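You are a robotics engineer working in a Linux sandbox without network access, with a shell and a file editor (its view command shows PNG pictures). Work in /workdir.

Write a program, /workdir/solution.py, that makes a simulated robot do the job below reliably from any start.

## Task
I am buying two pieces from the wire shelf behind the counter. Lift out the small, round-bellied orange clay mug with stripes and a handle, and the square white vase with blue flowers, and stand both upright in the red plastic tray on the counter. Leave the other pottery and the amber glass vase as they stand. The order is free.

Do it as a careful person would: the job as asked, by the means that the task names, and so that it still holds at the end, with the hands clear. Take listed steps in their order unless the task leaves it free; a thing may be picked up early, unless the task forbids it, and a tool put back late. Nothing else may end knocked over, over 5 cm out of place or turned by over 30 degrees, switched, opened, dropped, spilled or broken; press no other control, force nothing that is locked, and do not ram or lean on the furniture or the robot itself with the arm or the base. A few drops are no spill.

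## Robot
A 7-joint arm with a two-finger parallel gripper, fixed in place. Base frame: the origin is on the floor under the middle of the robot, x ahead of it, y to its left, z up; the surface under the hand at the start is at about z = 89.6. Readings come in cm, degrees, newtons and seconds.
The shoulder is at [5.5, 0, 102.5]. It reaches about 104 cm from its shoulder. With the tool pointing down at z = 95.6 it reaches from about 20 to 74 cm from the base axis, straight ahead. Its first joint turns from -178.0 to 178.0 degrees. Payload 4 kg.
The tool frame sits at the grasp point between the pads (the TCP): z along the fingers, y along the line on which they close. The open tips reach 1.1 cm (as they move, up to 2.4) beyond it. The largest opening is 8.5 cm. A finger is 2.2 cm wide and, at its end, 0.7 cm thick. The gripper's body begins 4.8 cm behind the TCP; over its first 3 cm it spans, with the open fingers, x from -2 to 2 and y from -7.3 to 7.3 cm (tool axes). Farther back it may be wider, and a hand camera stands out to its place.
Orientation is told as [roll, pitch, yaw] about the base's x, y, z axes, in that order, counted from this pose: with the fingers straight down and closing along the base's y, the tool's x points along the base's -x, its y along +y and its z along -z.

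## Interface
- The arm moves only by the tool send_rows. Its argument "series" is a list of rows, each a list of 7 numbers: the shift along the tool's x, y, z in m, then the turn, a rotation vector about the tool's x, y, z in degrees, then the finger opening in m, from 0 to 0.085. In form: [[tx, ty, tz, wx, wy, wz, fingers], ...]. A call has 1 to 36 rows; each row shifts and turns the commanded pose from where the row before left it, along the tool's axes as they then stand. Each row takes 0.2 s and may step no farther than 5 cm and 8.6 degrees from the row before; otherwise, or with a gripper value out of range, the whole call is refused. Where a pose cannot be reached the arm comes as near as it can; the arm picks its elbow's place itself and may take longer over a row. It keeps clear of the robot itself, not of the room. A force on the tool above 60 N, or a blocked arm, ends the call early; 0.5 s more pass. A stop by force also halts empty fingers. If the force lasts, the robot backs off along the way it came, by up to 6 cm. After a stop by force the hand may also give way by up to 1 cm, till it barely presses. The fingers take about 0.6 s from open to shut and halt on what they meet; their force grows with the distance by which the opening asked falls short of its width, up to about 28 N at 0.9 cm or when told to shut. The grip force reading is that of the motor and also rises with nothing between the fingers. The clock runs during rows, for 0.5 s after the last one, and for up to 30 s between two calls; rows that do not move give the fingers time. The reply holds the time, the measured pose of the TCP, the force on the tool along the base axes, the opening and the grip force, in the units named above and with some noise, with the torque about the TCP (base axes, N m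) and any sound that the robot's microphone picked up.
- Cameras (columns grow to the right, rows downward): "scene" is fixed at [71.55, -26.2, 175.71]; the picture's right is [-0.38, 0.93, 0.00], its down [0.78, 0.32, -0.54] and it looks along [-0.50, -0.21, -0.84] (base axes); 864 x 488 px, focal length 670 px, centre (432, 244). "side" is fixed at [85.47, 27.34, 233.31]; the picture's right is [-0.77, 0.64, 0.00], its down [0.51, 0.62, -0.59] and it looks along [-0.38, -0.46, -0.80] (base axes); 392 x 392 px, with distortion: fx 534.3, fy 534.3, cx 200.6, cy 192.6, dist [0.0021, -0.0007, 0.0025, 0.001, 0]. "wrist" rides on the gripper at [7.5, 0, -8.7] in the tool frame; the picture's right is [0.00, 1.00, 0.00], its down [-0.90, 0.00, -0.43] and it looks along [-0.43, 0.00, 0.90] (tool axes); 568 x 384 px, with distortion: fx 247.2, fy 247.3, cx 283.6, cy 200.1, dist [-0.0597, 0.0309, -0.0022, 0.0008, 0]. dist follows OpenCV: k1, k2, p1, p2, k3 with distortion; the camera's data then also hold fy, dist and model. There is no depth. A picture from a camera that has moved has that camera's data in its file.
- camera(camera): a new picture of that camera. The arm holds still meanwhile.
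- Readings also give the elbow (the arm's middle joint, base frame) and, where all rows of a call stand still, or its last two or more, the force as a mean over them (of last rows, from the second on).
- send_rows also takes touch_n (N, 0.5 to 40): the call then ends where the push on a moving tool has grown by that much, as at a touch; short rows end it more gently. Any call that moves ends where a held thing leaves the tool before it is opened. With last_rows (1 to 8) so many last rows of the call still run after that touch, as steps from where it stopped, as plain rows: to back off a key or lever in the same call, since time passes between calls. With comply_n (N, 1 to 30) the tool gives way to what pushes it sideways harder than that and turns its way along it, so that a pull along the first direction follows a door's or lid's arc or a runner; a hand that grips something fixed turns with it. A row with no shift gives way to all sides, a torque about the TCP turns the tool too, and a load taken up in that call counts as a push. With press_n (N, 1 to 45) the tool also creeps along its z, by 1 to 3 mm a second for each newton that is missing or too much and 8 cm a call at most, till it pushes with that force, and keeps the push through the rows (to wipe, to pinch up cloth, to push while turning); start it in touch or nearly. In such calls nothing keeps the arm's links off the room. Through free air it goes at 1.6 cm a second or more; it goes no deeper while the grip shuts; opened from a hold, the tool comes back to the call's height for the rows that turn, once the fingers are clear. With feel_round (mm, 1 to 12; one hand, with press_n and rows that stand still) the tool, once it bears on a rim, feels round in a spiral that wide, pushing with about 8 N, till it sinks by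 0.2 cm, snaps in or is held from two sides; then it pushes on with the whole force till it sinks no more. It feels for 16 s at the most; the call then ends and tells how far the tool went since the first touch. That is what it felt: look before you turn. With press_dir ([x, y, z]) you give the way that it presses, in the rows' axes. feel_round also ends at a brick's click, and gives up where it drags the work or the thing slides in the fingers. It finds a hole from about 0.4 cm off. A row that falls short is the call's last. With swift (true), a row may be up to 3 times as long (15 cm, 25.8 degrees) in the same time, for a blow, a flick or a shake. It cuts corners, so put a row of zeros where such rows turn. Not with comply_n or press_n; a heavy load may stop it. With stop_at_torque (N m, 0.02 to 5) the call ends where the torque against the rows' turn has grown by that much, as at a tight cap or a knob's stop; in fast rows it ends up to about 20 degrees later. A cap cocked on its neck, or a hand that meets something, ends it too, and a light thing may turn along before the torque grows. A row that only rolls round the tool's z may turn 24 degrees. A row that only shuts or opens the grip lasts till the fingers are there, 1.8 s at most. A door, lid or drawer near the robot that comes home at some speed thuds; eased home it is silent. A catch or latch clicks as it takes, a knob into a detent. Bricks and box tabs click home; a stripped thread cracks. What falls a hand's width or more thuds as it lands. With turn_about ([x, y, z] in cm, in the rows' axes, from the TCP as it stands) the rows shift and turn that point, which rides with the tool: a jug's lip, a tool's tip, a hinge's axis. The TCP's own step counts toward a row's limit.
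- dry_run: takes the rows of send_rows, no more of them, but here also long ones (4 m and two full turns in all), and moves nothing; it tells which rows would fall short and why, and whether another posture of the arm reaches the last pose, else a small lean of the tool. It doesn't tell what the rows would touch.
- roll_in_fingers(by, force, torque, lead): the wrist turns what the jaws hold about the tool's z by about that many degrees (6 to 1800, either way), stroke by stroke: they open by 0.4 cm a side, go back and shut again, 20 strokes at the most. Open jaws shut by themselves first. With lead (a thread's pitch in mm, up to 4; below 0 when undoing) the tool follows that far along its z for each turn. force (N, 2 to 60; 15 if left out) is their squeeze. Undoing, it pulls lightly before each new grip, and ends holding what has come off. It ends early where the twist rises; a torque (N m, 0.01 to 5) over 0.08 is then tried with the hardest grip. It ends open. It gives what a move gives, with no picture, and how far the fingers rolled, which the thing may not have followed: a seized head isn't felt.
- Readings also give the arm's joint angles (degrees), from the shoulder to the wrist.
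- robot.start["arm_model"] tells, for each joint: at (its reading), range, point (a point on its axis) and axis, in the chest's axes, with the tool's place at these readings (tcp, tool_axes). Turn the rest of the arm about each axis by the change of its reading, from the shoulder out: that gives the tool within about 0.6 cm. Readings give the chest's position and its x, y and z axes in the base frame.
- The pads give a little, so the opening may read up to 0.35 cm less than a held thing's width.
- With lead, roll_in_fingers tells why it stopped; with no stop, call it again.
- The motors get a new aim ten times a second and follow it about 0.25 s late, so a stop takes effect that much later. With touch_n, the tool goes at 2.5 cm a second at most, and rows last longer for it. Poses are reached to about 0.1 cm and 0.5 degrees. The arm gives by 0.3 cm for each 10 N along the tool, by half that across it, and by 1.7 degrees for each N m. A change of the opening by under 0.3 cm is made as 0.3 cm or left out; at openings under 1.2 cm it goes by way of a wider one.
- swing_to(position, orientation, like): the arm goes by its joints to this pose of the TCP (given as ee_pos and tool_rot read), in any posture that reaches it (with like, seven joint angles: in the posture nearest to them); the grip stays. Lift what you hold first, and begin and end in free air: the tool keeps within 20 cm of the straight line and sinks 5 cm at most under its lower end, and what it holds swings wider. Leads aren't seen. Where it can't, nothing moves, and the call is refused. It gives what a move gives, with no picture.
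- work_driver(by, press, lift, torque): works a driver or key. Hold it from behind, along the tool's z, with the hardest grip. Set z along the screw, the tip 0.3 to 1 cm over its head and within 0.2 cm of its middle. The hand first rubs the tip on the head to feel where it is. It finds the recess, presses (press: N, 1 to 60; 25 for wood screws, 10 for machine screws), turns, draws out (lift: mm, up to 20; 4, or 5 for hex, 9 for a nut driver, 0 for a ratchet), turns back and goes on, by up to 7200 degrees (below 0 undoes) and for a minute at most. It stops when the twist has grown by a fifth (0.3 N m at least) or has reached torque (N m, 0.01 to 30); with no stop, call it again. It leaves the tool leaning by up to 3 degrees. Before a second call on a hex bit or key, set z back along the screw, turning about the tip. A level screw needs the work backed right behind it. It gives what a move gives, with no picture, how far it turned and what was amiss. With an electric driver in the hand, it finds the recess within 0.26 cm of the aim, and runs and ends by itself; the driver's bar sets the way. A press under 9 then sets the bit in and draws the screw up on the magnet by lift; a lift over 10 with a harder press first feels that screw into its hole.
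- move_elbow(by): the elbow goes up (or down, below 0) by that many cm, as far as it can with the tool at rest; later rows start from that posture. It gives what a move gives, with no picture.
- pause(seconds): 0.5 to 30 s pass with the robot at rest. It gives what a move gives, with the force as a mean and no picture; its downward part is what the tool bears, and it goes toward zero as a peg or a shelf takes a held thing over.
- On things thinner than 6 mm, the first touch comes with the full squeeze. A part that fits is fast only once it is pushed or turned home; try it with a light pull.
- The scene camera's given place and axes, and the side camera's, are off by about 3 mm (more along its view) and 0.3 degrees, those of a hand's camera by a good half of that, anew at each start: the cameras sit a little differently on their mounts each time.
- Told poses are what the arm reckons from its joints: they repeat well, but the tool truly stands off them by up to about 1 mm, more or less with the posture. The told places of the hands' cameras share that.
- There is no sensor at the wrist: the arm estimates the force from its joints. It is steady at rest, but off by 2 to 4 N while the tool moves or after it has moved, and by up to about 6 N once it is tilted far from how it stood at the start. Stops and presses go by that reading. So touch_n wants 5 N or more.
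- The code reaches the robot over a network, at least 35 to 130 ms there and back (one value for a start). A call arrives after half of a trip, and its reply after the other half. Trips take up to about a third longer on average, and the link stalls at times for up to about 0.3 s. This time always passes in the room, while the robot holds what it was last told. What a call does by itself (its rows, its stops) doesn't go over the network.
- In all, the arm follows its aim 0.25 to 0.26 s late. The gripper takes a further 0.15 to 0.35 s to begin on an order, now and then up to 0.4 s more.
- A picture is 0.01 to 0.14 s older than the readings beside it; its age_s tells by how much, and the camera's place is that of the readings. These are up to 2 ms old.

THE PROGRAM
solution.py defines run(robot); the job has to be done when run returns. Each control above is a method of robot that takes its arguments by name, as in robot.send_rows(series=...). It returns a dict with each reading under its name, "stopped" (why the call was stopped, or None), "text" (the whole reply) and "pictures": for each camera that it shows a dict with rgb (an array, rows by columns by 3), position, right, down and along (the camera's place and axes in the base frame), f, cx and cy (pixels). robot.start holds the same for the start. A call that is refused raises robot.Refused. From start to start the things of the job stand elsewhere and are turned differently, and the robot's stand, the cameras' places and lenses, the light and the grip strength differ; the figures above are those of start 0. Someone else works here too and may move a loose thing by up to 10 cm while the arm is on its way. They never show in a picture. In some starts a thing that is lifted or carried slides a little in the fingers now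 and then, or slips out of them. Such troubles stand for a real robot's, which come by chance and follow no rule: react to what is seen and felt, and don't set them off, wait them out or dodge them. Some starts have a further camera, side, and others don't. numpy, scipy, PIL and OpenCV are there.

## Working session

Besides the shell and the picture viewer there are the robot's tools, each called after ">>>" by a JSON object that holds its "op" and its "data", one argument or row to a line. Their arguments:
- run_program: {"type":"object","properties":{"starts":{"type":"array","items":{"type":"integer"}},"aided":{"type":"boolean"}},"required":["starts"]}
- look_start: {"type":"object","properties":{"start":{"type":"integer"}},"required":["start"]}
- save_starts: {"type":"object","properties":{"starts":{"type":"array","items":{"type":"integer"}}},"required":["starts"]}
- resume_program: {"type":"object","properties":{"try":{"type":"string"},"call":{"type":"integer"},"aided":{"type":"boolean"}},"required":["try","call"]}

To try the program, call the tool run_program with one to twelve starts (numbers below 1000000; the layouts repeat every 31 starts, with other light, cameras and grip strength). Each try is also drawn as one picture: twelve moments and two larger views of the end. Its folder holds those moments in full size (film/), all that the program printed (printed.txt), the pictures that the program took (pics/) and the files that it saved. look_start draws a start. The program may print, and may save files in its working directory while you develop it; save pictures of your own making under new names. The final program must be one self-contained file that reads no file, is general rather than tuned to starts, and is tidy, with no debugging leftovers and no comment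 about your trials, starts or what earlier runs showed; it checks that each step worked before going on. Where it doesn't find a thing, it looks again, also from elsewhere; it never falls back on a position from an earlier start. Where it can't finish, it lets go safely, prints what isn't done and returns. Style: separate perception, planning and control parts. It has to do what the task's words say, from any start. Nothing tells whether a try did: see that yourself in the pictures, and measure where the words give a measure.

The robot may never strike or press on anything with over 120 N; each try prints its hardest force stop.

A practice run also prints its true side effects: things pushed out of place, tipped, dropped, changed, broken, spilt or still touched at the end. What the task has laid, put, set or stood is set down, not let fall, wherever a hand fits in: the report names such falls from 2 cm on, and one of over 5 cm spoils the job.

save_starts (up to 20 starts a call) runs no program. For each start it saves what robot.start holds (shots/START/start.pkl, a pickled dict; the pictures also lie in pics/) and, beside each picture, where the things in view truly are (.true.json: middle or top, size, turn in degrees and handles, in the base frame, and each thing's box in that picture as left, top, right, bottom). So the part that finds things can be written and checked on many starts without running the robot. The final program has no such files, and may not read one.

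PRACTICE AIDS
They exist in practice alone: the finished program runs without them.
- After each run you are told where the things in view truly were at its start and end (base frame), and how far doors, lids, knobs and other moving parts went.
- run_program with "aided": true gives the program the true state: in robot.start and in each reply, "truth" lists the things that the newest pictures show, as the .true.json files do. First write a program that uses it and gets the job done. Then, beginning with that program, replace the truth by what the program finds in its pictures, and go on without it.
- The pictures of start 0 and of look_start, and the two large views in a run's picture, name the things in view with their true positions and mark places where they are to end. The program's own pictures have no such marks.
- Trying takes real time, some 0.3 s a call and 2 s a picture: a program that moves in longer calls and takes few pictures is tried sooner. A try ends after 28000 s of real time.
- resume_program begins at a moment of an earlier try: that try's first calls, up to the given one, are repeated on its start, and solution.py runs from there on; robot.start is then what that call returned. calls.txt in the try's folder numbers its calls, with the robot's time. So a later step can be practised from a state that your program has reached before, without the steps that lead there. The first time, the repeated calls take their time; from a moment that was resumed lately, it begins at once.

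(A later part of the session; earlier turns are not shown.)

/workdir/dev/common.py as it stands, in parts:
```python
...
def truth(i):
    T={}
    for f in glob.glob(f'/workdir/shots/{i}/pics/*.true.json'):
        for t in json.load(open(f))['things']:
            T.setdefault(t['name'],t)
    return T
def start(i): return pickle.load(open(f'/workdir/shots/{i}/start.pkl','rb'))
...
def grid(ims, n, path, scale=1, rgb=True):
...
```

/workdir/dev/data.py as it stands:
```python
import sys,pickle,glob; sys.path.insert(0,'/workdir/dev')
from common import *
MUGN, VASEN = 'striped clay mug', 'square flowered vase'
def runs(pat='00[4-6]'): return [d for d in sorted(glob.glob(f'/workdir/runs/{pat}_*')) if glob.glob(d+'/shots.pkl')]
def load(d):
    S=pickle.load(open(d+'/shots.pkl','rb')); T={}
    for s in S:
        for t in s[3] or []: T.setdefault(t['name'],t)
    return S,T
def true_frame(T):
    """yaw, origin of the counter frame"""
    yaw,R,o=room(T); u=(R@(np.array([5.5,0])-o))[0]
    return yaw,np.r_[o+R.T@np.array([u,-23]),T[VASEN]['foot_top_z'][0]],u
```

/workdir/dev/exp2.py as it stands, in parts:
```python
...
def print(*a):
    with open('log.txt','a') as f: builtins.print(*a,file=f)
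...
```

View /workdir/dev/v/a.png

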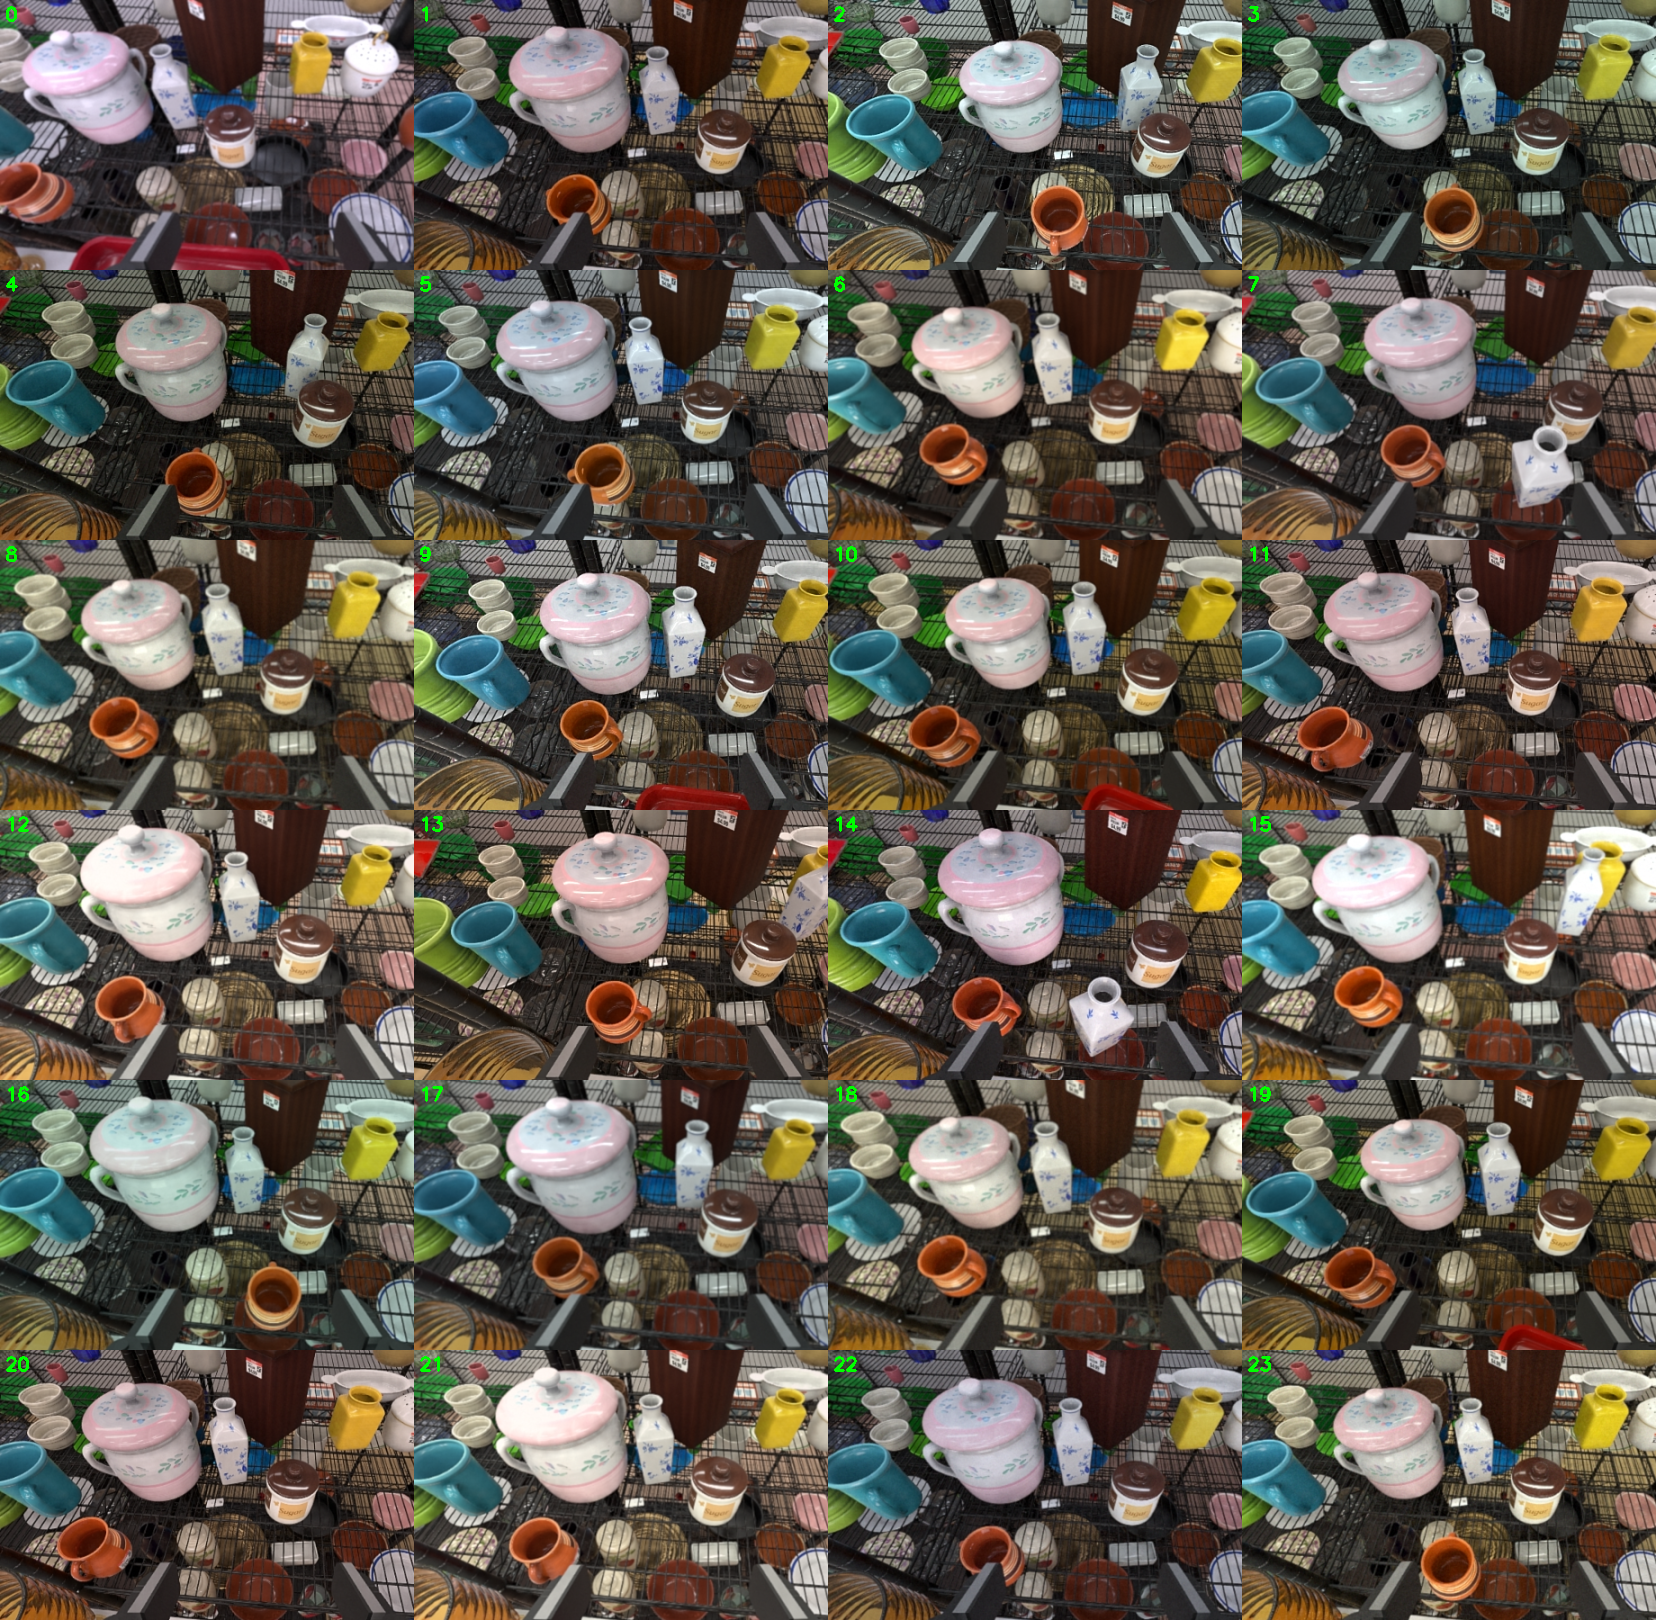

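```bash
cd /workdir; python - <<'E'
import sys; sys.path.insert(0,'/workdir/dev')
from data import *
from scipy.spatial.transform import Rotation as Rot
TD=np.diag([-1.,1,-1]); ims=[]
for i in range(20):
    s=start(i); p=s['pictures']['wrist']; R=Rot.from_euler('xyz',s['tool_rot'],degrees=True).as_matrix()@TD
    T=truth(i); 
    try: yaw,o,u=true_frame(T)
    except Exception as e: yaw,o,u=0,np.zeros(3),0
    A=Rot.from_euler('z',yaw,degrees=True).as_matrix(); q=s['pictures']['scene']
    print(i,p['f'],p['cx'],p['cy'],((p['position']-s['ee_pos'])@R).round(2),(p['along']@R).round(3),'| hand',((s['ee_pos']-o)@A).round(0),np.round(s['tool_rot']),yaw,'scene',((q['position']-o)@A).round(0),q['f'],q['rgb'].shape[:2],'dist' in q)
    ims.append(q['rgb'])
grid(ims,4,'/workdir/dev/v/b.png',.5)
S,T=load('/workdir/runs/005_start14')
M=np.max([s[1]['rgb'] for s in S if s[0]=='wrist' and s[2]['gripper_width']>8.3],0)
S2,T=load('/workdir/runs/007_start14')
M2=np.max([s[1]['rgb'] for s in S2 if s[0]=='wrist' and 5.8<s[2]['gripper_width']<6.2],0)
grid([M,M2,S[17][1]['rgb'],S[-7][1]['rgb']],2,'/workdir/dev/v/a.png',1.4)
E
```

```text
0 247.2 283.6 200.1 [ 7.52 -0.03 -8.8 ] [-0.432 -0.001  0.902] | hand [ -0. -11.  21.] [0. 0. 0.] 177.0 scene [-67. -25.  86.] 670.4 (488, 864) False
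1 247.2 283.6 200.1 [ 7.47 -0.05 -8.82] [-0.431 -0.     0.903] | hand [-26. -19.  23.] [0. 0. 0.] -40.0 scene [ 59. -34.  70.] 659.2 (488, 864) False
2 247.2 283.6 200.1 [ 7.48 -0.03 -8.82] [-0.432 -0.002  0.902] | hand [-19. -13.  27.] [-0.  0. -0.] -41.0 scene [ 80. -15.  59.] 651.6 (488, 864) False
3 247.2 283.6 200.1 [ 7.49 -0.03 -8.83] [-0.43  -0.001  0.903] | hand [-27. -22.  27.] [0. 0. 0.] -51.0 scene [ 50. -22.  76.] 562.3 (488, 864) False
4 247.2 283.6 200.1 [ 7.47 -0.05 -8.81] [-0.43   0.001  0.903] | hand [ -9. -13.  28.] [-0.  0. -0.] -48.0 scene [ 60. -29.  74.] 567.6 (488, 864) False
5 247.2 283.6 200.1 [ 7.47 -0.   -8.85] [-0.43  -0.001  0.903] | hand [-24. -15.  24.] [0. 0. 0.] -49.0 scene [ 55. -42.  75.] 579.9 (488, 864) False
6 247.2 283.6 200.1 [ 7.47 -0.02 -8.81] [-0.43   0.     0.903] | hand [ 22. -10.  20.] [ 0. -0.  0.] -49.0 scene [-72. -30.  60.] 670.4 (488, 864) False
7 247.2 283.6 200.1 [ 7.46 -0.02 -8.82] [-0.43  -0.001  0.903] | hand [ 4. -6. 26.] [0. 0. 0.] -50.0 scene [-96. -71.  84.] 670.4 (488, 864) False
8 247.2 283.6 200.1 [ 7.49 -0.07 -8.8 ] [-0.431 -0.     0.902] | hand [-13. -10.  24.] [ 0.  0. -0.] -41.0 scene [ 77. -16.  63.] 670.4 (488, 864) False
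9 247.2 283.6 200.1 [ 7.46 -0.02 -8.85] [-0.429 -0.001  0.903] | hand [-26. -22.  25.] [0. 0. 0.] -40.0 scene [ 54. -47.  71.] 580.3 (488, 864) False
10 247.2 283.6 200.1 [ 7.5  -0.01 -8.8 ] [-0.432  0.     0.902] | hand [-34. -26.  23.] [0. 0. 0.] -41.0 scene [ 41. -17.  84.] 670.4 (488, 864) False
11 247.2 283.6 200.1 [ 7.5  -0.02 -8.83] [-0.432 -0.     0.902] | hand [ -6. -10.  26.] [0. 0. 0.] -43.0 scene [ 99. -29.  96.] 670.4 (488, 864) False
12 247.2 283.6 200.1 [ 7.48 -0.03 -8.82] [-0.431  0.     0.903] | hand [ 7. -8. 26.] [ 0. -0.  0.] -46.0 scene [-56. -33.  83.] 670.4 (488, 864) False
13 247.2 283.6 200.1 [ 7.49 -0.04 -8.83] [-0.431  0.002  0.903] | hand [16. -5. 26.] [ 0. -0.  0.] -44.0 scene [-43. -44.  80.] 598.7 (488, 864) False
14 247.2 283.6 200.1 [ 7.51 -0.03 -8.81] [-0.431 -0.     0.902] | hand [-23. -16.  27.] [-0.  0. -0.] -40.0 scene [ 56. -26.  60.] 670.4 (488, 864) False
15 247.2 283.6 200.1 [ 7.49  0.01 -8.79] [-0.43  -0.002  0.903] | hand [-15.  -4.  23.] [0. 0. 0.] -43.0 scene [ 54. -42.  59.] 613.5 (488, 864) False
16 247.2 283.6 200.1 [ 7.49 -0.05 -8.83] [-0.431  0.001  0.902] | hand [ 19. -11.  21.] [0. 0. 0.] -43.0 scene [-48. -40.  79.] 670.4 (488, 864) False
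17 247.2 283.6 200.1 [ 7.47 -0.01 -8.83] [-0.43   0.001  0.903] | hand [ 36. -12. 118.] [0. 0. 0.] 0 scene [ 56. -40. 161.] 629.7 (488, 864) False
18 247.2 283.6 200.1 [ 7.49 -0.03 -8.81] [-0.432  0.     0.902] | hand [ 16. -18.  31.] [0. 0. 0.] -40.0 scene [ 59. -26.  79.] 560.2 (488, 864) False
19 247.2 283.6 200.1 [ 7.5  -0.04 -8.82] [-0.431 -0.     0.902] | hand [ -1. -18.  25.] [ 0.  0. -0.] -84.0 scene [ 79. -64.  90.] 670.4 (488, 864) False
```

View /workdir/dev/v/a.png

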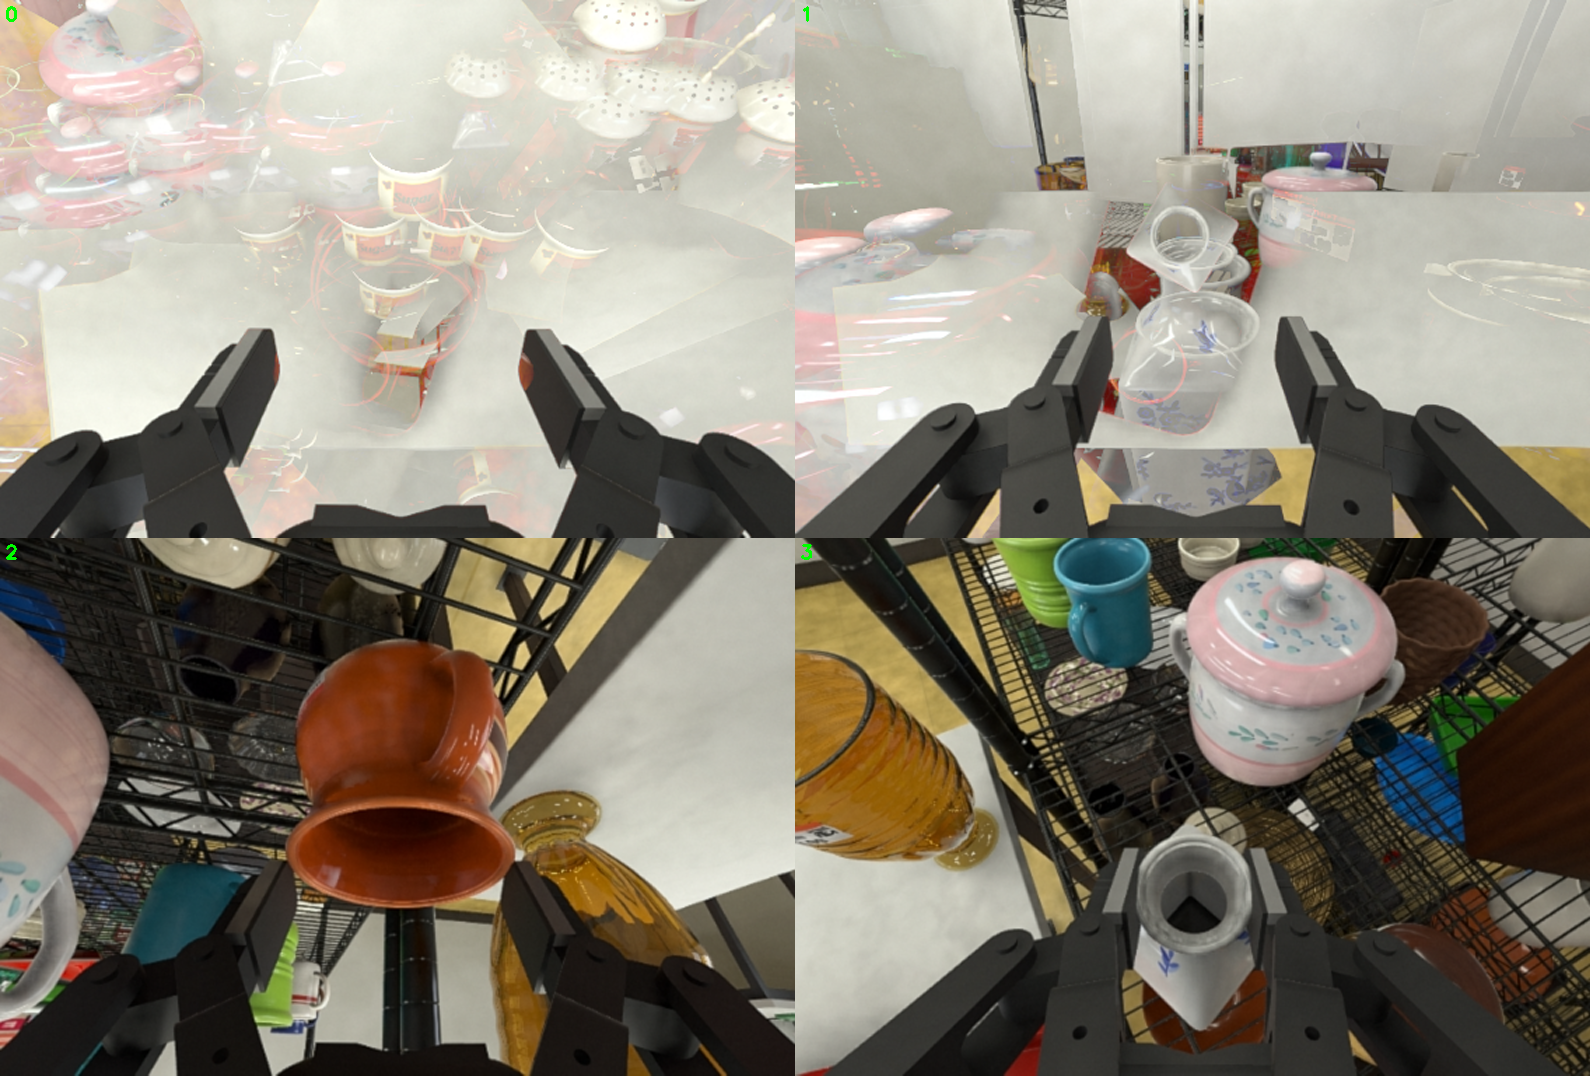

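View /workdir/dev/v/b.png

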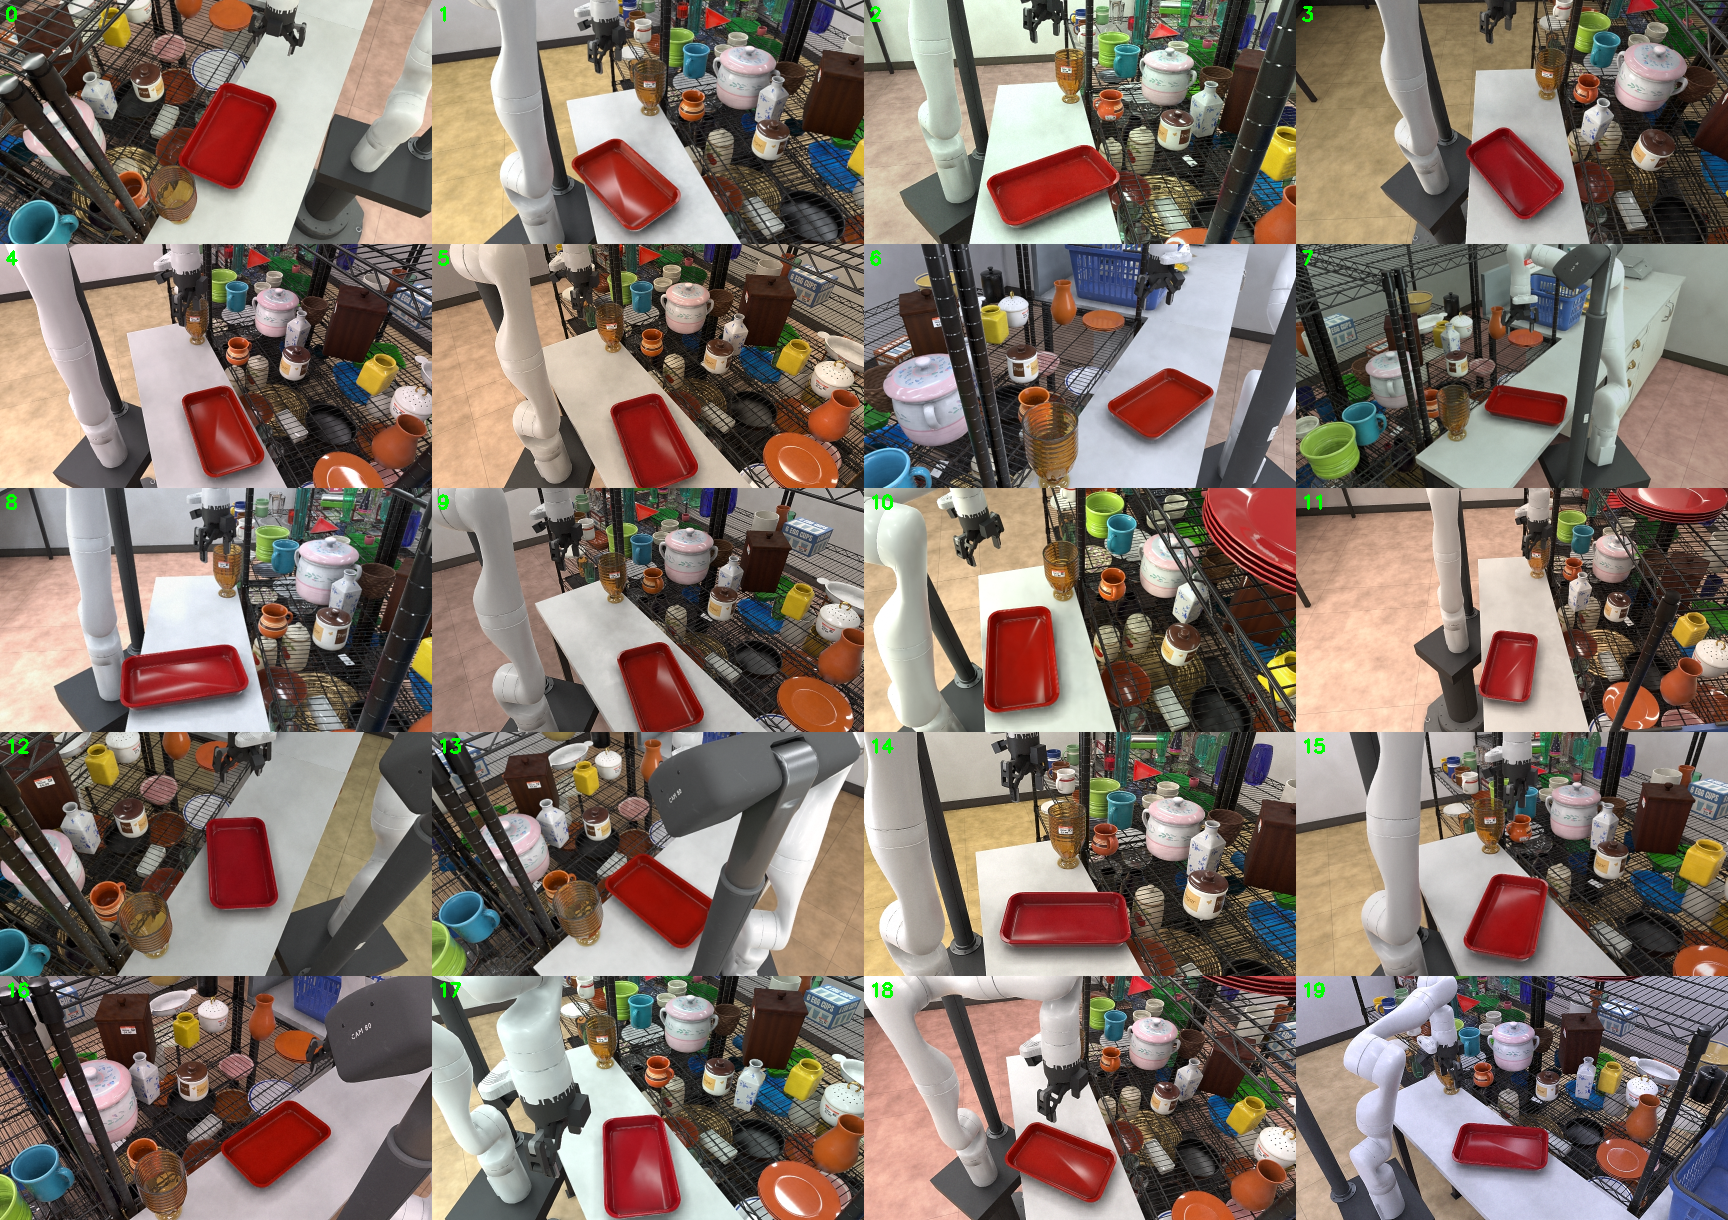

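```bash
mkdir -p /workdir/dev/parts; cd /workdir/dev/parts; cat > 00_head.py <<'E'
"""Stand the striped clay mug and the square flowered vase upright in the red tray.

Lengths are in cm and angles in degrees. All work is done in the counter frame: x runs along the
counter's far edge, y from that edge into the shelf, and z up from the counter top.
A tool pose is (x, y, z, heading, tilt). The fingers always close along a level line; at tilt 0
they point straight down, and a positive tilt swings them up towards the heading.
"""
from dataclasses import dataclass, replace
from functools import cached_property

import cv2
import numpy as np
from scipy import ndimage
from scipy.interpolate import PchipInterpolator
from scipy.spatial.transform import Rotation


# ======================================================================================
# Geometry
# ======================================================================================

UP = np.array([0.0, 0.0, 1.0])
TOOL_DOWN = np.diag([-1.0, 1.0, -1.0])


def wrap(angle):
    return (angle + 180) % 360 - 180


def unit(angle):
    return np.stack([np.cos(np.radians(angle)), np.sin(np.radians(angle))], -1)


def bearing(vector):
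    return np.degrees(np.arctan2(vector[..., 1], vector[..., 0]))


def norm(vector):
    return np.linalg.norm(vector, axis=-1)


def ramp(value, zero, one):
    return np.clip((value - zero) / (one - zero), 0, 1)


def lattice(*axes):
    return np.stack(np.meshgrid(*axes, indexing="ij"), -1).astype(float)


def maximise(score, seeds, spread, rounds=10, brood=120, shrink=0.05):
    """Evolution search from the seeds; score rates a whole stack of candidates at once."""
    rng = np.random.default_rng(0)
    best = np.array(seeds, float)
    scores = score(best)
    for scale in np.geomspace(1, shrink, rounds):
        shape = (brood, *best.shape[1:])
        change = rng.normal(size=shape) * (rng.random(shape) < 0.7) * spread * scale
        new = best[rng.integers(len(best), size=brood)] + change
        best, scores = np.concatenate([best, new]), np.concatenate([scores, score(new)])
        keep = np.argsort(-scores)[:max(4, brood // 25)]
        best, scores = best[keep], scores[keep]
    return best[0], float(scores[0])


class Frame:
    """A level frame, given by its yaw and its origin in the robot's base frame."""

    def __init__(self, yaw=0.0, origin=(0, 0, 0)):
        self.yaw, self.origin = yaw, np.array(origin, float)
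        self.axes = Rotation.from_euler("z", yaw, degrees=True).as_matrix()

    def inward(self, point):
        return (np.asarray(point) - self.origin) @ self.axes

    def outward(self, point):
        return self.axes @ point + self.origin


E
cat > 10_view.py <<'E'
# ======================================================================================
# Perception: pictures
# ======================================================================================

class View:
    """An undistorted, white-balanced picture, with its camera placed in a frame."""

    def __init__(self, picture, frame, white=255.0, opening=None):
        self.position = frame.inward(picture["position"])
        self.axes = np.array([picture[k] for k in ("right", "down", "along")]) @ frame.axes
        self.lens = np.array([[picture["f"], 0, picture["cx"]],
                              [0, picture.get("fy", picture["f"]), picture["cy"]],
                              [0, 0, 1]])
        rgb = np.asarray(picture["rgb"], np.float32)
        rgb = cv2.undistort(rgb, self.lens, np.asarray(picture.get("dist", np.zeros(5)), float))
        self.rgb = cv2.GaussianBlur(rgb / np.float32(white), (0, 0), 0.7)
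        self.clear = np.pad(np.ones(np.subtract(rgb.shape[:2], 4), np.float32), 2)
        if opening is not None:
            self._mask_fingers(opening)

    def _mask_fingers(self, opening):
        tip, root = 0.042 * opening - 0.025, 0.054 * opening - 0.03
        top = 0.055 + 0.001 * opening ** 2
        outline = np.array([(tip, top), (tip + 0.125, top), (root + 0.21, top + 0.24),
                            (root + 0.56, top + 0.28), (root + 0.85, 0.62), (root + 0.85, 0.9),
                            (0, 0.9), (0, 0.63), (root, 0.63), (root, top + 0.38),
                            (tip, top + 0.22)])
        for side in (-1, 1):
            pixels = outline * [side, 1] * self.lens[0, 0] + self.lens[:2, 2]
            cv2.fillPoly(self.clear, [pixels.astype(np.int32)], 0)

    def project(self, points):
        seen = ((points - self.position) @ (self.lens @ self.axes).T).astype(np.float32)
        return np.where(seen[..., 2:] > 1, seen[..., :2] / np.maximum(seen[..., 2:], 1), -99)

    def read(self, layer, pixels):
        """The values of the named layer at a two-dimensional array of pixels."""
        return cv2.remap(getattr(self, layer), pixels.astype(np.float32), None, cv2.INTER_LINEAR)

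    def _coloured(self, hues, saturations, values):
        hue, saturation, value = cv2.split(cv2.cvtColor(self.rgb, cv2.COLOR_RGB2HSV))
        match = np.interp(wrap(hue), hues, (0, 1, 1, 0)).astype(np.float32)
        return match * ramp(saturation, *saturations) * ramp(value, *values)

    @cached_property
    def red(self):
        return self._coloured((-30, -20, 7, 13), (0.3, 0.6), (0.12, 0.28))

    @cached_property
    def orange(self):
        return self._coloured((4, 10, 28, 36), (0.3, 0.55), (0.2, 0.5))

    @cached_property
    def amber(self):
        return self._coloured((18, 26, 48, 58), (0.25, 0.6), (0.1, 0.3))

    @cached_property
    def light(self):
        return self.rgb.min(-1)

    @cached_property
    def dark(self):
        return ramp(self.rgb.max(-1), 0.35, 0.12)

    @cached_property
    def white(self):
        warmth = (self.rgb[..., 0] - self.light) / (self.rgb[..., 0] + 0.05)
        return ramp(self.light, 0.15, 0.5) * ramp(warmth, 0.25, 0.08)

    @cached_property
    def flowered(self):
        """How much blue pattern on a white ground there is around each pixel."""
        blue = self.rgb[..., 2] - self.rgb[..., :2].max(-1)
        flecks = cv2.morphologyEx(blue, cv2.MORPH_TOPHAT, np.ones((11, 11), np.uint8))
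        ground = ramp(cv2.blur(self.white, (9, 9)), 0.6, 0.9)
        return cv2.GaussianBlur(ramp(flecks, 0.04, 0.14) * ground, (0, 0), 6)


def consensus(views, layer, points, doubt=1.0):
    """The mean of a layer at the points, over the views that show them; few views count less."""
    total, count = 0.0, doubt
    for view in views:
        pixels = view.project(points.reshape(len(points), -1, 3))
        clear = view.read("clear", pixels)
        total, count = total + clear * view.read(layer, pixels), count + clear
    return (total / count).reshape(points.shape[:-1])


def contrast(views, layer, inner, outer):
    """How much a layer falls from the inner points to the outer ones, for each row of points."""
    total = 0.0
    for view in views:
        a, b = view.project(inner), view.project(outer)
        clear = view.read("clear", a) * view.read("clear", b)
        total = total + (clear * (view.read(layer, a) - view.read(layer, b))).mean(-1)
    return total / len(views)


# ======================================================================================
# Perception: counter and tray
# ======================================================================================

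def edge_contrast(views, lines, margin):
    """Rates lines (direction of the normal, distance, height) as the counter's far edge."""
    normal = np.pad(unit(lines[:, :1]), ((0, 0), (0, 0), (0, 1)))
    along = np.linspace(-45, 45, 120)[:, None] * np.cross(normal, UP)
    points = lines[:, 1, None, None] * normal + lines[:, 2, None, None] * UP + along
    return contrast(views, "light", points - margin * normal, points + margin * normal)


def frame_on(line, frame):
    direction, distance, height = line
    origin = frame.outward(np.r_[distance * unit(direction), height])
    return Frame(wrap(frame.yaw + direction - 90), origin)


def find_counter(views, frame):
    """The counter frame, from the edge where the light top ends before the dark shelf."""
    def score(lines):
        return np.min([edge_contrast(views, lines, margin) for margin in (1.5, 4, 8)], axis=0)

    lines = lattice(np.arange(0, 360, 2), np.arange(25, 75), [0]).reshape(-1, 3)
    line, strength = maximise(score, lines, [2, 1, 0], rounds=4)
    line, _ = maximise(lambda lines: edge_contrast(views, lines, 0.6), [line], [1, 1, 0])
    return frame_on(line, frame), strength


def refine_counter(views, frame):
    """The counter frame with its true height, from views on either side of the edge."""
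    line = [90, 0, 0]
    for margin in (1.0, 0.4, 0.15):
        line, strength = maximise(lambda lines: edge_contrast(views, lines, margin), [line],
                                  margin * np.array([1.5, 1, 2]))
    return frame_on(line, frame), strength


def counter_colour(views):
    """The colour of the bare counter top, which serves as white."""
    top = lattice(np.arange(-35, 35), np.arange(-26, -2), [0])[:, :, 0]
    colours = np.concatenate([view.read("rgb", view.project(top))[
        view.read("clear", view.project(top)) > 0.99] for view in views])
    return np.median(colours[colours.min(-1) >= np.median(colours.min(-1))], axis=0)


@dataclass
class Tray:
    centre: np.ndarray
    yaw: float
    half: np.ndarray
    height: float

    def distance(self, points):
        """How far points lie outside the rim, seen from above; negative inside."""
        local = (points[..., :2] - self.centre) @ unit(self.yaw + np.array([0, 90])).T
        beyond = np.abs(local) - self.half
        return norm(np.maximum(beyond, 0)) + np.minimum(beyond.max(-1), 0)


def tray_rims(trays, margin):
    """Points round the rims of trays given as (x, y, yaw, half length, half width, height)."""
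    corner, run, turn = 3.2, np.linspace(0.05, 0.95, 10), np.linspace(10, 80, 5)
    core = np.r_[np.c_[np.ones(10), run], np.ones((5, 2)), np.c_[run, np.ones(10)]]
    normal = unit(np.r_[np.zeros(10), turn, np.full(10, 90)])
    quarter = core * (trays[:, None, 3:5] - corner) + normal * (corner + margin)
    local = np.concatenate([quarter * s for s in ((1, 1), (1, -1), (-1, 1), (-1, -1))], 1)
    flat = trays[:, None, :2] + local @ unit(trays[:, 2:3] + [0, 90])
    return np.dstack([flat, np.broadcast_to(trays[:, 5:], flat.shape[:2])])


def find_tray(views):
    """The red tray on the counter, or None."""
    top = lattice(np.arange(-60, 60, 0.5), np.arange(-40, 10, 0.5), [3])[:, :, 0]
    red = ndimage.binary_opening(consensus(views, "red", top, 0.2) > 0.5, iterations=2)
    blobs, count = ndimage.label(ndimage.binary_closing(red, iterations=3))
    if not count:
        return None
    blob = top[blobs == 1 + np.argmax(np.bincount(blobs.ravel())[1:])]
    centre, (length, width), yaw = cv2.minAreaRect(blob[:, :2].astype(np.float32))
    if length < width:
        length, width, yaw = width, length, yaw + 90
    tray = [*centre, yaw, length / 2, width / 2, 3.5]
    for margin in (1.0, 0.3):
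        tray, strength = maximise(
            lambda t: contrast(views, "red", tray_rims(t, -margin), tray_rims(t, margin)),
            [tray], margin * np.array([1, 1, 3, 1, 1, 0.5]))
    if strength < 0.15 or tray[3] < 10 or tray[4] < 6:
        return None
    return Tray(tray[:2], tray[2], tray[3:5], tray[5])


E
cat > ../build.sh <<'E'
cd /workdir/dev; cat parts/*.py > sol.py
E
sh ../build.sh; cd ..; cat > t_counter.py <<'E'
from data import *
from sol import *
import os,time
L={}
for i in sorted(map(int,os.listdir('/workdir/shots'))):
    s=start(i); T=truth(i)
    f0=Frame(0,[5.5,0,89.6]); t=time.time()
    V=[View(s['pictures']['scene'],f0),View(s['pictures']['wrist'],f0,opening=8.5)]
    try: yaw,o,u=true_frame(T)
    except: print(i,'no truth'); continue
    out=[]
    for vs in (V,V[:1],V[1:]):
        f,st=find_counter(vs,f0); out.append('%6.1f %5.1f %.2f'%(wrap(f.yaw-yaw),Frame(yaw,o).inward(f.origin)[1],st))
    print(i,' | '.join(out),'%.1f'%(time.time()-t))
E
python t_counter.py
```

```text
0    2.0 -16.4 0.30 |    1.8 -16.2 0.35 |    1.8 -16.7 0.22 1.4
1    0.8  -0.2 0.34 |    0.1  -0.4 0.41 |    1.4   0.1 0.27 1.3
2    0.2  -0.3 0.27 |   12.4  -1.4 0.29 |   -0.5  -0.2 0.25 1.3
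3    0.4  -0.6 0.26 |    0.0  -0.8 0.30 |    0.5  -0.6 0.23 1.3
4   -1.1 -19.6 0.22 |   -0.7 -19.4 0.24 |   -0.7 -19.8 0.20 1.3
5   -0.1  -0.3 0.25 |   -0.5  -0.4 0.29 |    0.9   0.3 0.22 1.3
6    0.2  -1.1 0.27 |    0.3  -1.6 0.31 |   -0.5  -0.6 0.21 1.3
7    0.1  -0.3 0.24 |    0.1   0.4 0.31 |   -0.3  -0.7 0.20 1.3
8   -0.2  -1.1 0.30 |    0.4  -0.9 0.34 |   -0.9  -1.2 0.24 1.4
9   -0.3   0.2 0.30 |    0.1   0.0 0.37 |   -0.2   0.2 0.24 1.4
10   -0.0  -1.1 0.26 |   -0.0  -1.1 0.35 |   -0.4  -1.3 0.18 1.4
11    0.0  -0.7 0.38 |    0.0  -0.7 0.50 |   -0.5  -0.6 0.29 1.4
12    0.3  -0.4 0.14 |    0.4  -0.1 0.20 |   27.6 -29.0 0.13 1.4
13    0.5  -0.6 0.22 |   -0.2  -0.4 0.23 |    1.1  -0.9 0.22 1.3
14    0.1   0.1 0.17 |   18.2   1.6 0.18 |   -0.0  -0.4 0.18 1.4
15    0.5  -0.5 0.20 |    0.5   0.0 0.26 |    1.1  -0.7 0.14 1.3
16   -2.3 -17.7 0.14 |   -2.4 -17.7 0.20 |  -18.5   9.2 0.12 1.3
17 no truth
18   -0.5  -0.7 0.26 |   -0.8  -0.8 0.32 |   -0.6  -0.6 0.23 1.3
19   -0.2   0.1 0.25 |   -0.4   0.8 0.32 |   -0.1  -0.0 0.20 1.3
```

>>> {"op": "save_starts", "data": {
  "starts": [31,32,33,34,35,36,37,38,39,40,41,42,43,44,45,46,47,48,49,50]
}}

```text
shots/31: start.pkl, pics/000_scene.true.json, pics/000_wrist.true.json, pics/000_side.true.json
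shots/32: start.pkl, pics/000_scene.true.json, pics/000_wrist.true.json, pics/000_side.true.json
shots/33: start.pkl, pics/000_scene.true.json, pics/000_wrist.true.json, pics/000_side.true.json
shots/34: start.pkl, pics/000_scene.true.json, pics/000_wrist.true.json, pics/000_side.true.json
shots/35: start.pkl, pics/000_scene.true.json, pics/000_wrist.true.json, pics/000_side.true.json
shots/36: start.pkl, pics/000_scene.true.json, pics/000_wrist.true.json, pics/000_side.true.json
shots/37: start.pkl, pics/000_scene.true.json, pics/000_wrist.true.json, pics/000_side.true.json
shots/38: start.pkl, pics/000_scene.true.json, pics/000_wrist.true.json, pics/000_side.true.json
shots/39: start.pkl, pics/000_scene.true.json, pics/000_wrist.true.json, pics/000_side.true.json
shots/40: start.pkl, pics/000_scene.true.json, pics/000_wrist.true.json, pics/000_side.true.json
shots/41: start.pkl, pics/000_scene.true.json, pics/000_wrist.true.json, pics/000_side.true.json
shots/42: start.pkl, pics/000_scene.true.json, pics/000_wrist.true.json, pics/000_side.true.json
shots/43: start.pkl, pics/000_scene.true.json, pics/000_wrist.true.json, pics/000_side.true.json
shots/44: start.pkl, pics/000_scene.true.json, pics/000_wrist.true.json, pics/000_side.true.json
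shots/45: start.pkl, pics/000_scene.true.json, pics/000_wrist.true.json, pics/000_side.true.json
shots/46: start.pkl, pics/000_scene.true.json, pics/000_wrist.true.json, pics/000_side.true.json
shots/47: start.pkl, pics/000_scene.true.json, pics/000_wrist.true.json, pics/000_side.true.json
shots/48: start.pkl, pics/000_scene.true.json, pics/000_wrist.true.json, pics/000_side.true.json
shots/49: start.pkl, pics/000_scene.true.json, pics/000_wrist.true.json, pics/000_side.true.json
shots/50: start.pkl, pics/000_scene.true.json, pics/000_wrist.true.json, pics/000_side.true.json
```

```bash
cd /workdir/dev; python - <<'E'
import re
f='parts/10_view.py'; t=open(f).read()
t=t.replace('''    @cached_property
    def dark(self):''','''    @cached_property
    def counter(self):
        """The light counter top, along with the tray that hides part of it."""
        return np.maximum(self.light, 0.6 * self.red)

    @cached_property
    def dark(self):''').replace('contrast(views, "light", points','contrast(views, "counter", points')
open(f,'w').write(t)
E
sh build.sh; python t_counter.py | awk '{printf "%s%s", $0, (NR%2?"  ##  ":"\n")}'
```

```text
0   -6.5  -0.3 0.18 |   -3.3   1.6 0.24 |   -7.1  -0.6 0.12 1.3  ##  1    0.8  -0.2 0.34 |    0.1  -0.4 0.41 |    1.4   0.1 0.27 1.3
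2    0.2  -0.3 0.31 |   11.4  -1.8 0.35 |    0.5  -0.1 0.29 1.2  ##  3    0.3  -0.6 0.29 |    0.0  -0.8 0.32 |    0.3  -0.5 0.23 1.2
4   -0.1  -0.6 0.29 |    0.3  -0.5 0.36 |   -0.1  -0.8 0.22 1.2  ##  5   -0.1  -0.3 0.31 |   -0.5  -0.4 0.39 |    0.9   0.3 0.22 1.2
6    0.2  -1.1 0.27 |    0.3  -1.6 0.31 |   -0.5  -0.6 0.21 1.2  ##  7    1.1  -0.6 0.33 |   -0.0   0.4 0.37 |   -0.3  -0.7 0.27 1.2
8   -0.3  -1.2 0.32 |    0.4  -0.9 0.39 |   -0.9  -1.2 0.27 1.2  ##  9   -0.3   0.2 0.35 |    0.1   0.0 0.44 |   -0.1   0.2 0.27 1.2
10    0.0  -1.1 0.27 |   -0.0  -1.1 0.35 |   -0.4  -1.3 0.19 1.3  ##  11   -0.0  -0.7 0.38 |   -0.0  -0.7 0.50 |   -0.5  -0.5 0.29 1.2
12    0.3  -0.4 0.26 |    0.4  -0.1 0.30 |    0.3  -0.4 0.17 1.2  ##  13    0.0  -0.3 0.22 |  -21.4   1.1 0.27 |   -0.3  -0.1 0.22 1.2
14   -0.0   0.1 0.19 |   18.9   1.6 0.21 |    0.4  -0.3 0.22 1.2  ##  15    0.4  -0.5 0.26 |    0.5   0.0 0.33 |    0.6  -0.8 0.20 1.3
16   -2.6   1.0 0.24 |   -0.8  -0.8 0.28 |   -3.1   1.4 0.19 1.2  ##  17 no truth
18   -0.5  -0.7 0.33 |   -0.5  -0.7 0.38 |   -0.8  -0.6 0.29 1.3  ##  19   -0.2   0.1 0.30 |   -0.4   0.8 0.35 |   -0.1  -0.0 0.27 1.3
31   -6.5   2.3 0.17 |   -6.5   2.4 0.26 |  -15.8  -2.3 0.12 1.2  ##  32    0.3  -0.4 0.41 |    0.4  -0.2 0.52 |    0.2  -0.5 0.26 1.3
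33   -0.0  -0.2 0.29 |    0.1   0.0 0.30 |    0.3  -0.4 0.29 1.2  ##  34   -0.2  -0.7 0.22 |   -0.2  -0.7 0.23 |   -0.1  -0.6 0.23 1.3
35   -0.0  -0.8 0.23 |   -0.1  -0.8 0.20 |    1.9  -0.1 0.25 1.2  ##  36 no truth
37 no truth  ##  38   -0.3  -0.4 0.28 |   -0.5  -0.0 0.34 |   -0.3  -0.6 0.22 1.3
39   -0.5  -1.4 0.28 |    0.0  -2.2 0.39 |    0.0  -0.9 0.19 1.3  ##  40 no truth
41   -0.4  -0.9 0.20 |   -1.1  -0.9 0.25 |   89.6 -45.5 0.18 1.2  ##  42   -0.0  -1.0 0.33 |   -0.1  -1.0 0.45 |   -0.3  -1.1 0.23 1.3
43 no truth  ##  44    0.3   0.1 0.15 |    7.6  -2.6 0.20 |    9.4   4.8 0.17 1.2
45   -0.0  -0.2 0.24 |    0.5   0.3 0.28 |   -0.1  -0.2 0.20 1.2  ##  46    0.7   0.2 0.26 |    0.6   0.3 0.28 |    1.8  -0.3 0.24 1.2
47   -0.7  -0.5 0.30 |   -0.6  -0.2 0.32 |   -3.1   1.3 0.28 1.2  ##  48 no truth
49 no truth  ##  50    0.1   0.1 0.27 |   -0.2   0.2 0.37 |    1.1  -0.0 0.21 1.2
```

```bash
cd /workdir/dev; python - <<'E'
f='parts/10_view.py'; t=open(f).read()
t=t.replace('''    def counter(self):
        """The light counter top, along with the tray that hides part of it."""
        return np.maximum(self.light, 0.6 * self.red)
''','''    def bare(self):
        """Where neither the fingers nor the tray are in the way."""
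        tray = cv2.morphologyEx(self.red, cv2.MORPH_OPEN, np.ones((7, 7), np.uint8))
        return self.clear * ramp(cv2.dilate(tray, np.ones((5, 5), np.uint8)), 0.6, 0.2)
''').replace('contrast(views, "counter", points - margin * normal, points + margin * normal)','contrast(views, "light", points - margin * normal, points + margin * normal, "bare")')
t=t.replace('def contrast(views, layer, inner, outer):','def contrast(views, layer, inner, outer, mask="clear"):').replace('clear = view.read("clear", a) * view.read("clear", b)','clear = view.read(mask, a) * view.read(mask, b)')
t=t.replace('np.linspace(-45, 45, 120)','np.linspace(-55, 55, 120)')
open(f,'w').write(t)
f='t_counter.py'; t=open(f).read()
t=t.replace("T=truth(i)\n","T={**truth(i%31),**truth(i%31+31),**truth(i)}\n")
open(f,'w').write(t)
E
sh build.sh; python t_counter.py | awk '{printf "%s%s", $0, (NR%2?"  ##  ":"\n")}' | tr -s ' '
```

```text
0 -0.0 -0.9 0.11 | 5.7 -3.7 0.16 | 3.3 -1.2 0.08 1.3 ## 1 0.4 -0.5 0.27 | 0.4 -0.5 0.34 | 1.4 -0.0 0.21 1.3
2 0.2 -0.3 0.24 | 11.1 -1.8 0.26 | 0.3 0.0 0.22 1.3 ## 3 0.4 -0.5 0.22 | -0.3 -0.7 0.26 | 0.4 -0.4 0.18 1.3
4 0.5 -0.3 0.15 | 18.7 1.5 0.20 | 2.2 -0.0 0.13 1.2 ## 5 -0.0 -0.3 0.22 | -0.8 -0.5 0.26 | 0.6 0.2 0.18 1.3
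6 0.2 -1.0 0.24 | 0.5 -1.6 0.30 | 0.0 -0.4 0.18 1.3 ## 7 1.2 -0.7 0.24 | 0.1 0.3 0.34 | 0.2 -0.6 0.18 1.3
8 -0.3 -1.2 0.26 | 6.9 -4.2 0.28 | -0.5 -1.0 0.20 1.3 ## 9 -0.3 0.2 0.25 | 0.1 0.0 0.31 | -0.2 0.2 0.20 1.3
10 -0.2 -1.2 0.23 | -0.1 -1.1 0.29 | -0.6 -1.4 0.16 1.3 ## 11 0.0 -0.7 0.32 | 0.0 -0.7 0.44 | -0.3 -0.6 0.24 1.3
12 0.1 -0.3 0.16 | 0.4 -0.1 0.24 | 0.1 -0.3 0.10 1.2 ## 13 0.5 -0.6 0.18 | 0.6 -0.5 0.18 | 0.8 -0.7 0.17 1.2
14 0.1 0.0 0.15 | 17.1 1.3 0.15 | -0.0 -0.3 0.17 1.2 ## 15 0.4 -0.5 0.18 | 0.3 -0.1 0.24 | 1.1 -0.7 0.11 1.2
16 -0.5 -0.6 0.14 | -0.1 -0.8 0.16 | -2.9 1.4 0.10 1.2 ## 17 no truth
18 -0.5 -0.7 0.26 | -0.7 -0.8 0.29 | -0.3 -0.8 0.23 1.2 ## 19 -0.1 0.1 0.24 | -0.2 0.8 0.31 | 0.1 -0.1 0.17 1.2
31 -0.4 -0.8 0.15 | -0.4 -0.8 0.24 | 6.0 -1.7 0.09 1.2 ## 32 0.2 -0.4 0.33 | 0.2 -0.2 0.43 | 0.4 -0.5 0.22 1.3
33 -0.4 -0.3 0.21 | -0.5 -0.2 0.21 | 0.3 -0.4 0.21 1.2 ## 34 -0.0 -0.7 0.16 | -0.2 -0.7 0.19 | 0.1 -0.6 0.16 1.2
35 -0.1 -0.8 0.16 | 0.0 -0.8 0.19 | 1.7 -0.1 0.15 1.3 ## 36 0.1 -0.7 0.22 | -0.5 -1.2 0.22 | -0.1 -0.2 0.22 1.2
37 0.5 -0.9 0.27 | 0.3 -1.1 0.36 | 0.3 -0.6 0.21 1.2 ## 38 -0.6 -0.5 0.18 | -0.8 -0.1 0.26 | -0.6 -0.6 0.12 1.2
39 -0.4 -1.4 0.19 | 0.1 -2.2 0.26 | -0.8 -0.9 0.12 1.2 ## 40 -0.4 0.2 0.26 | -0.4 0.2 0.33 | -0.5 0.4 0.21 1.2
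41 -0.0 -0.8 0.17 | -0.8 -0.9 0.20 | 87.7 -43.8 0.15 1.2 ## 42 0.0 -0.7 0.28 | -0.4 -1.0 0.40 | 0.0 -0.7 0.19 1.2
43 0.4 -0.4 0.26 | 0.8 -0.0 0.29 | 0.1 -0.7 0.22 1.2 ## 44 8.1 -2.9 0.12 | 7.6 -2.7 0.17 | 1.3 0.4 0.12 1.3
45 0.1 -0.2 0.16 | 7.4 -2.8 0.22 | 0.0 -0.3 0.13 1.3 ## 46 0.1 0.2 0.17 | 0.1 0.2 0.19 | 0.2 -1.1 0.13 1.2
47 -0.4 -0.8 0.20 | 0.1 -0.7 0.21 | -0.4 -0.8 0.18 1.2 ## 48 no truth
49 -0.4 -1.0 0.22 | -0.1 -0.8 0.28 | -0.7 -1.0 0.17 1.2 ## 50 0.1 0.3 0.20 | -0.3 0.5 0.23 | 0.8 0.2 0.15 1.3
```

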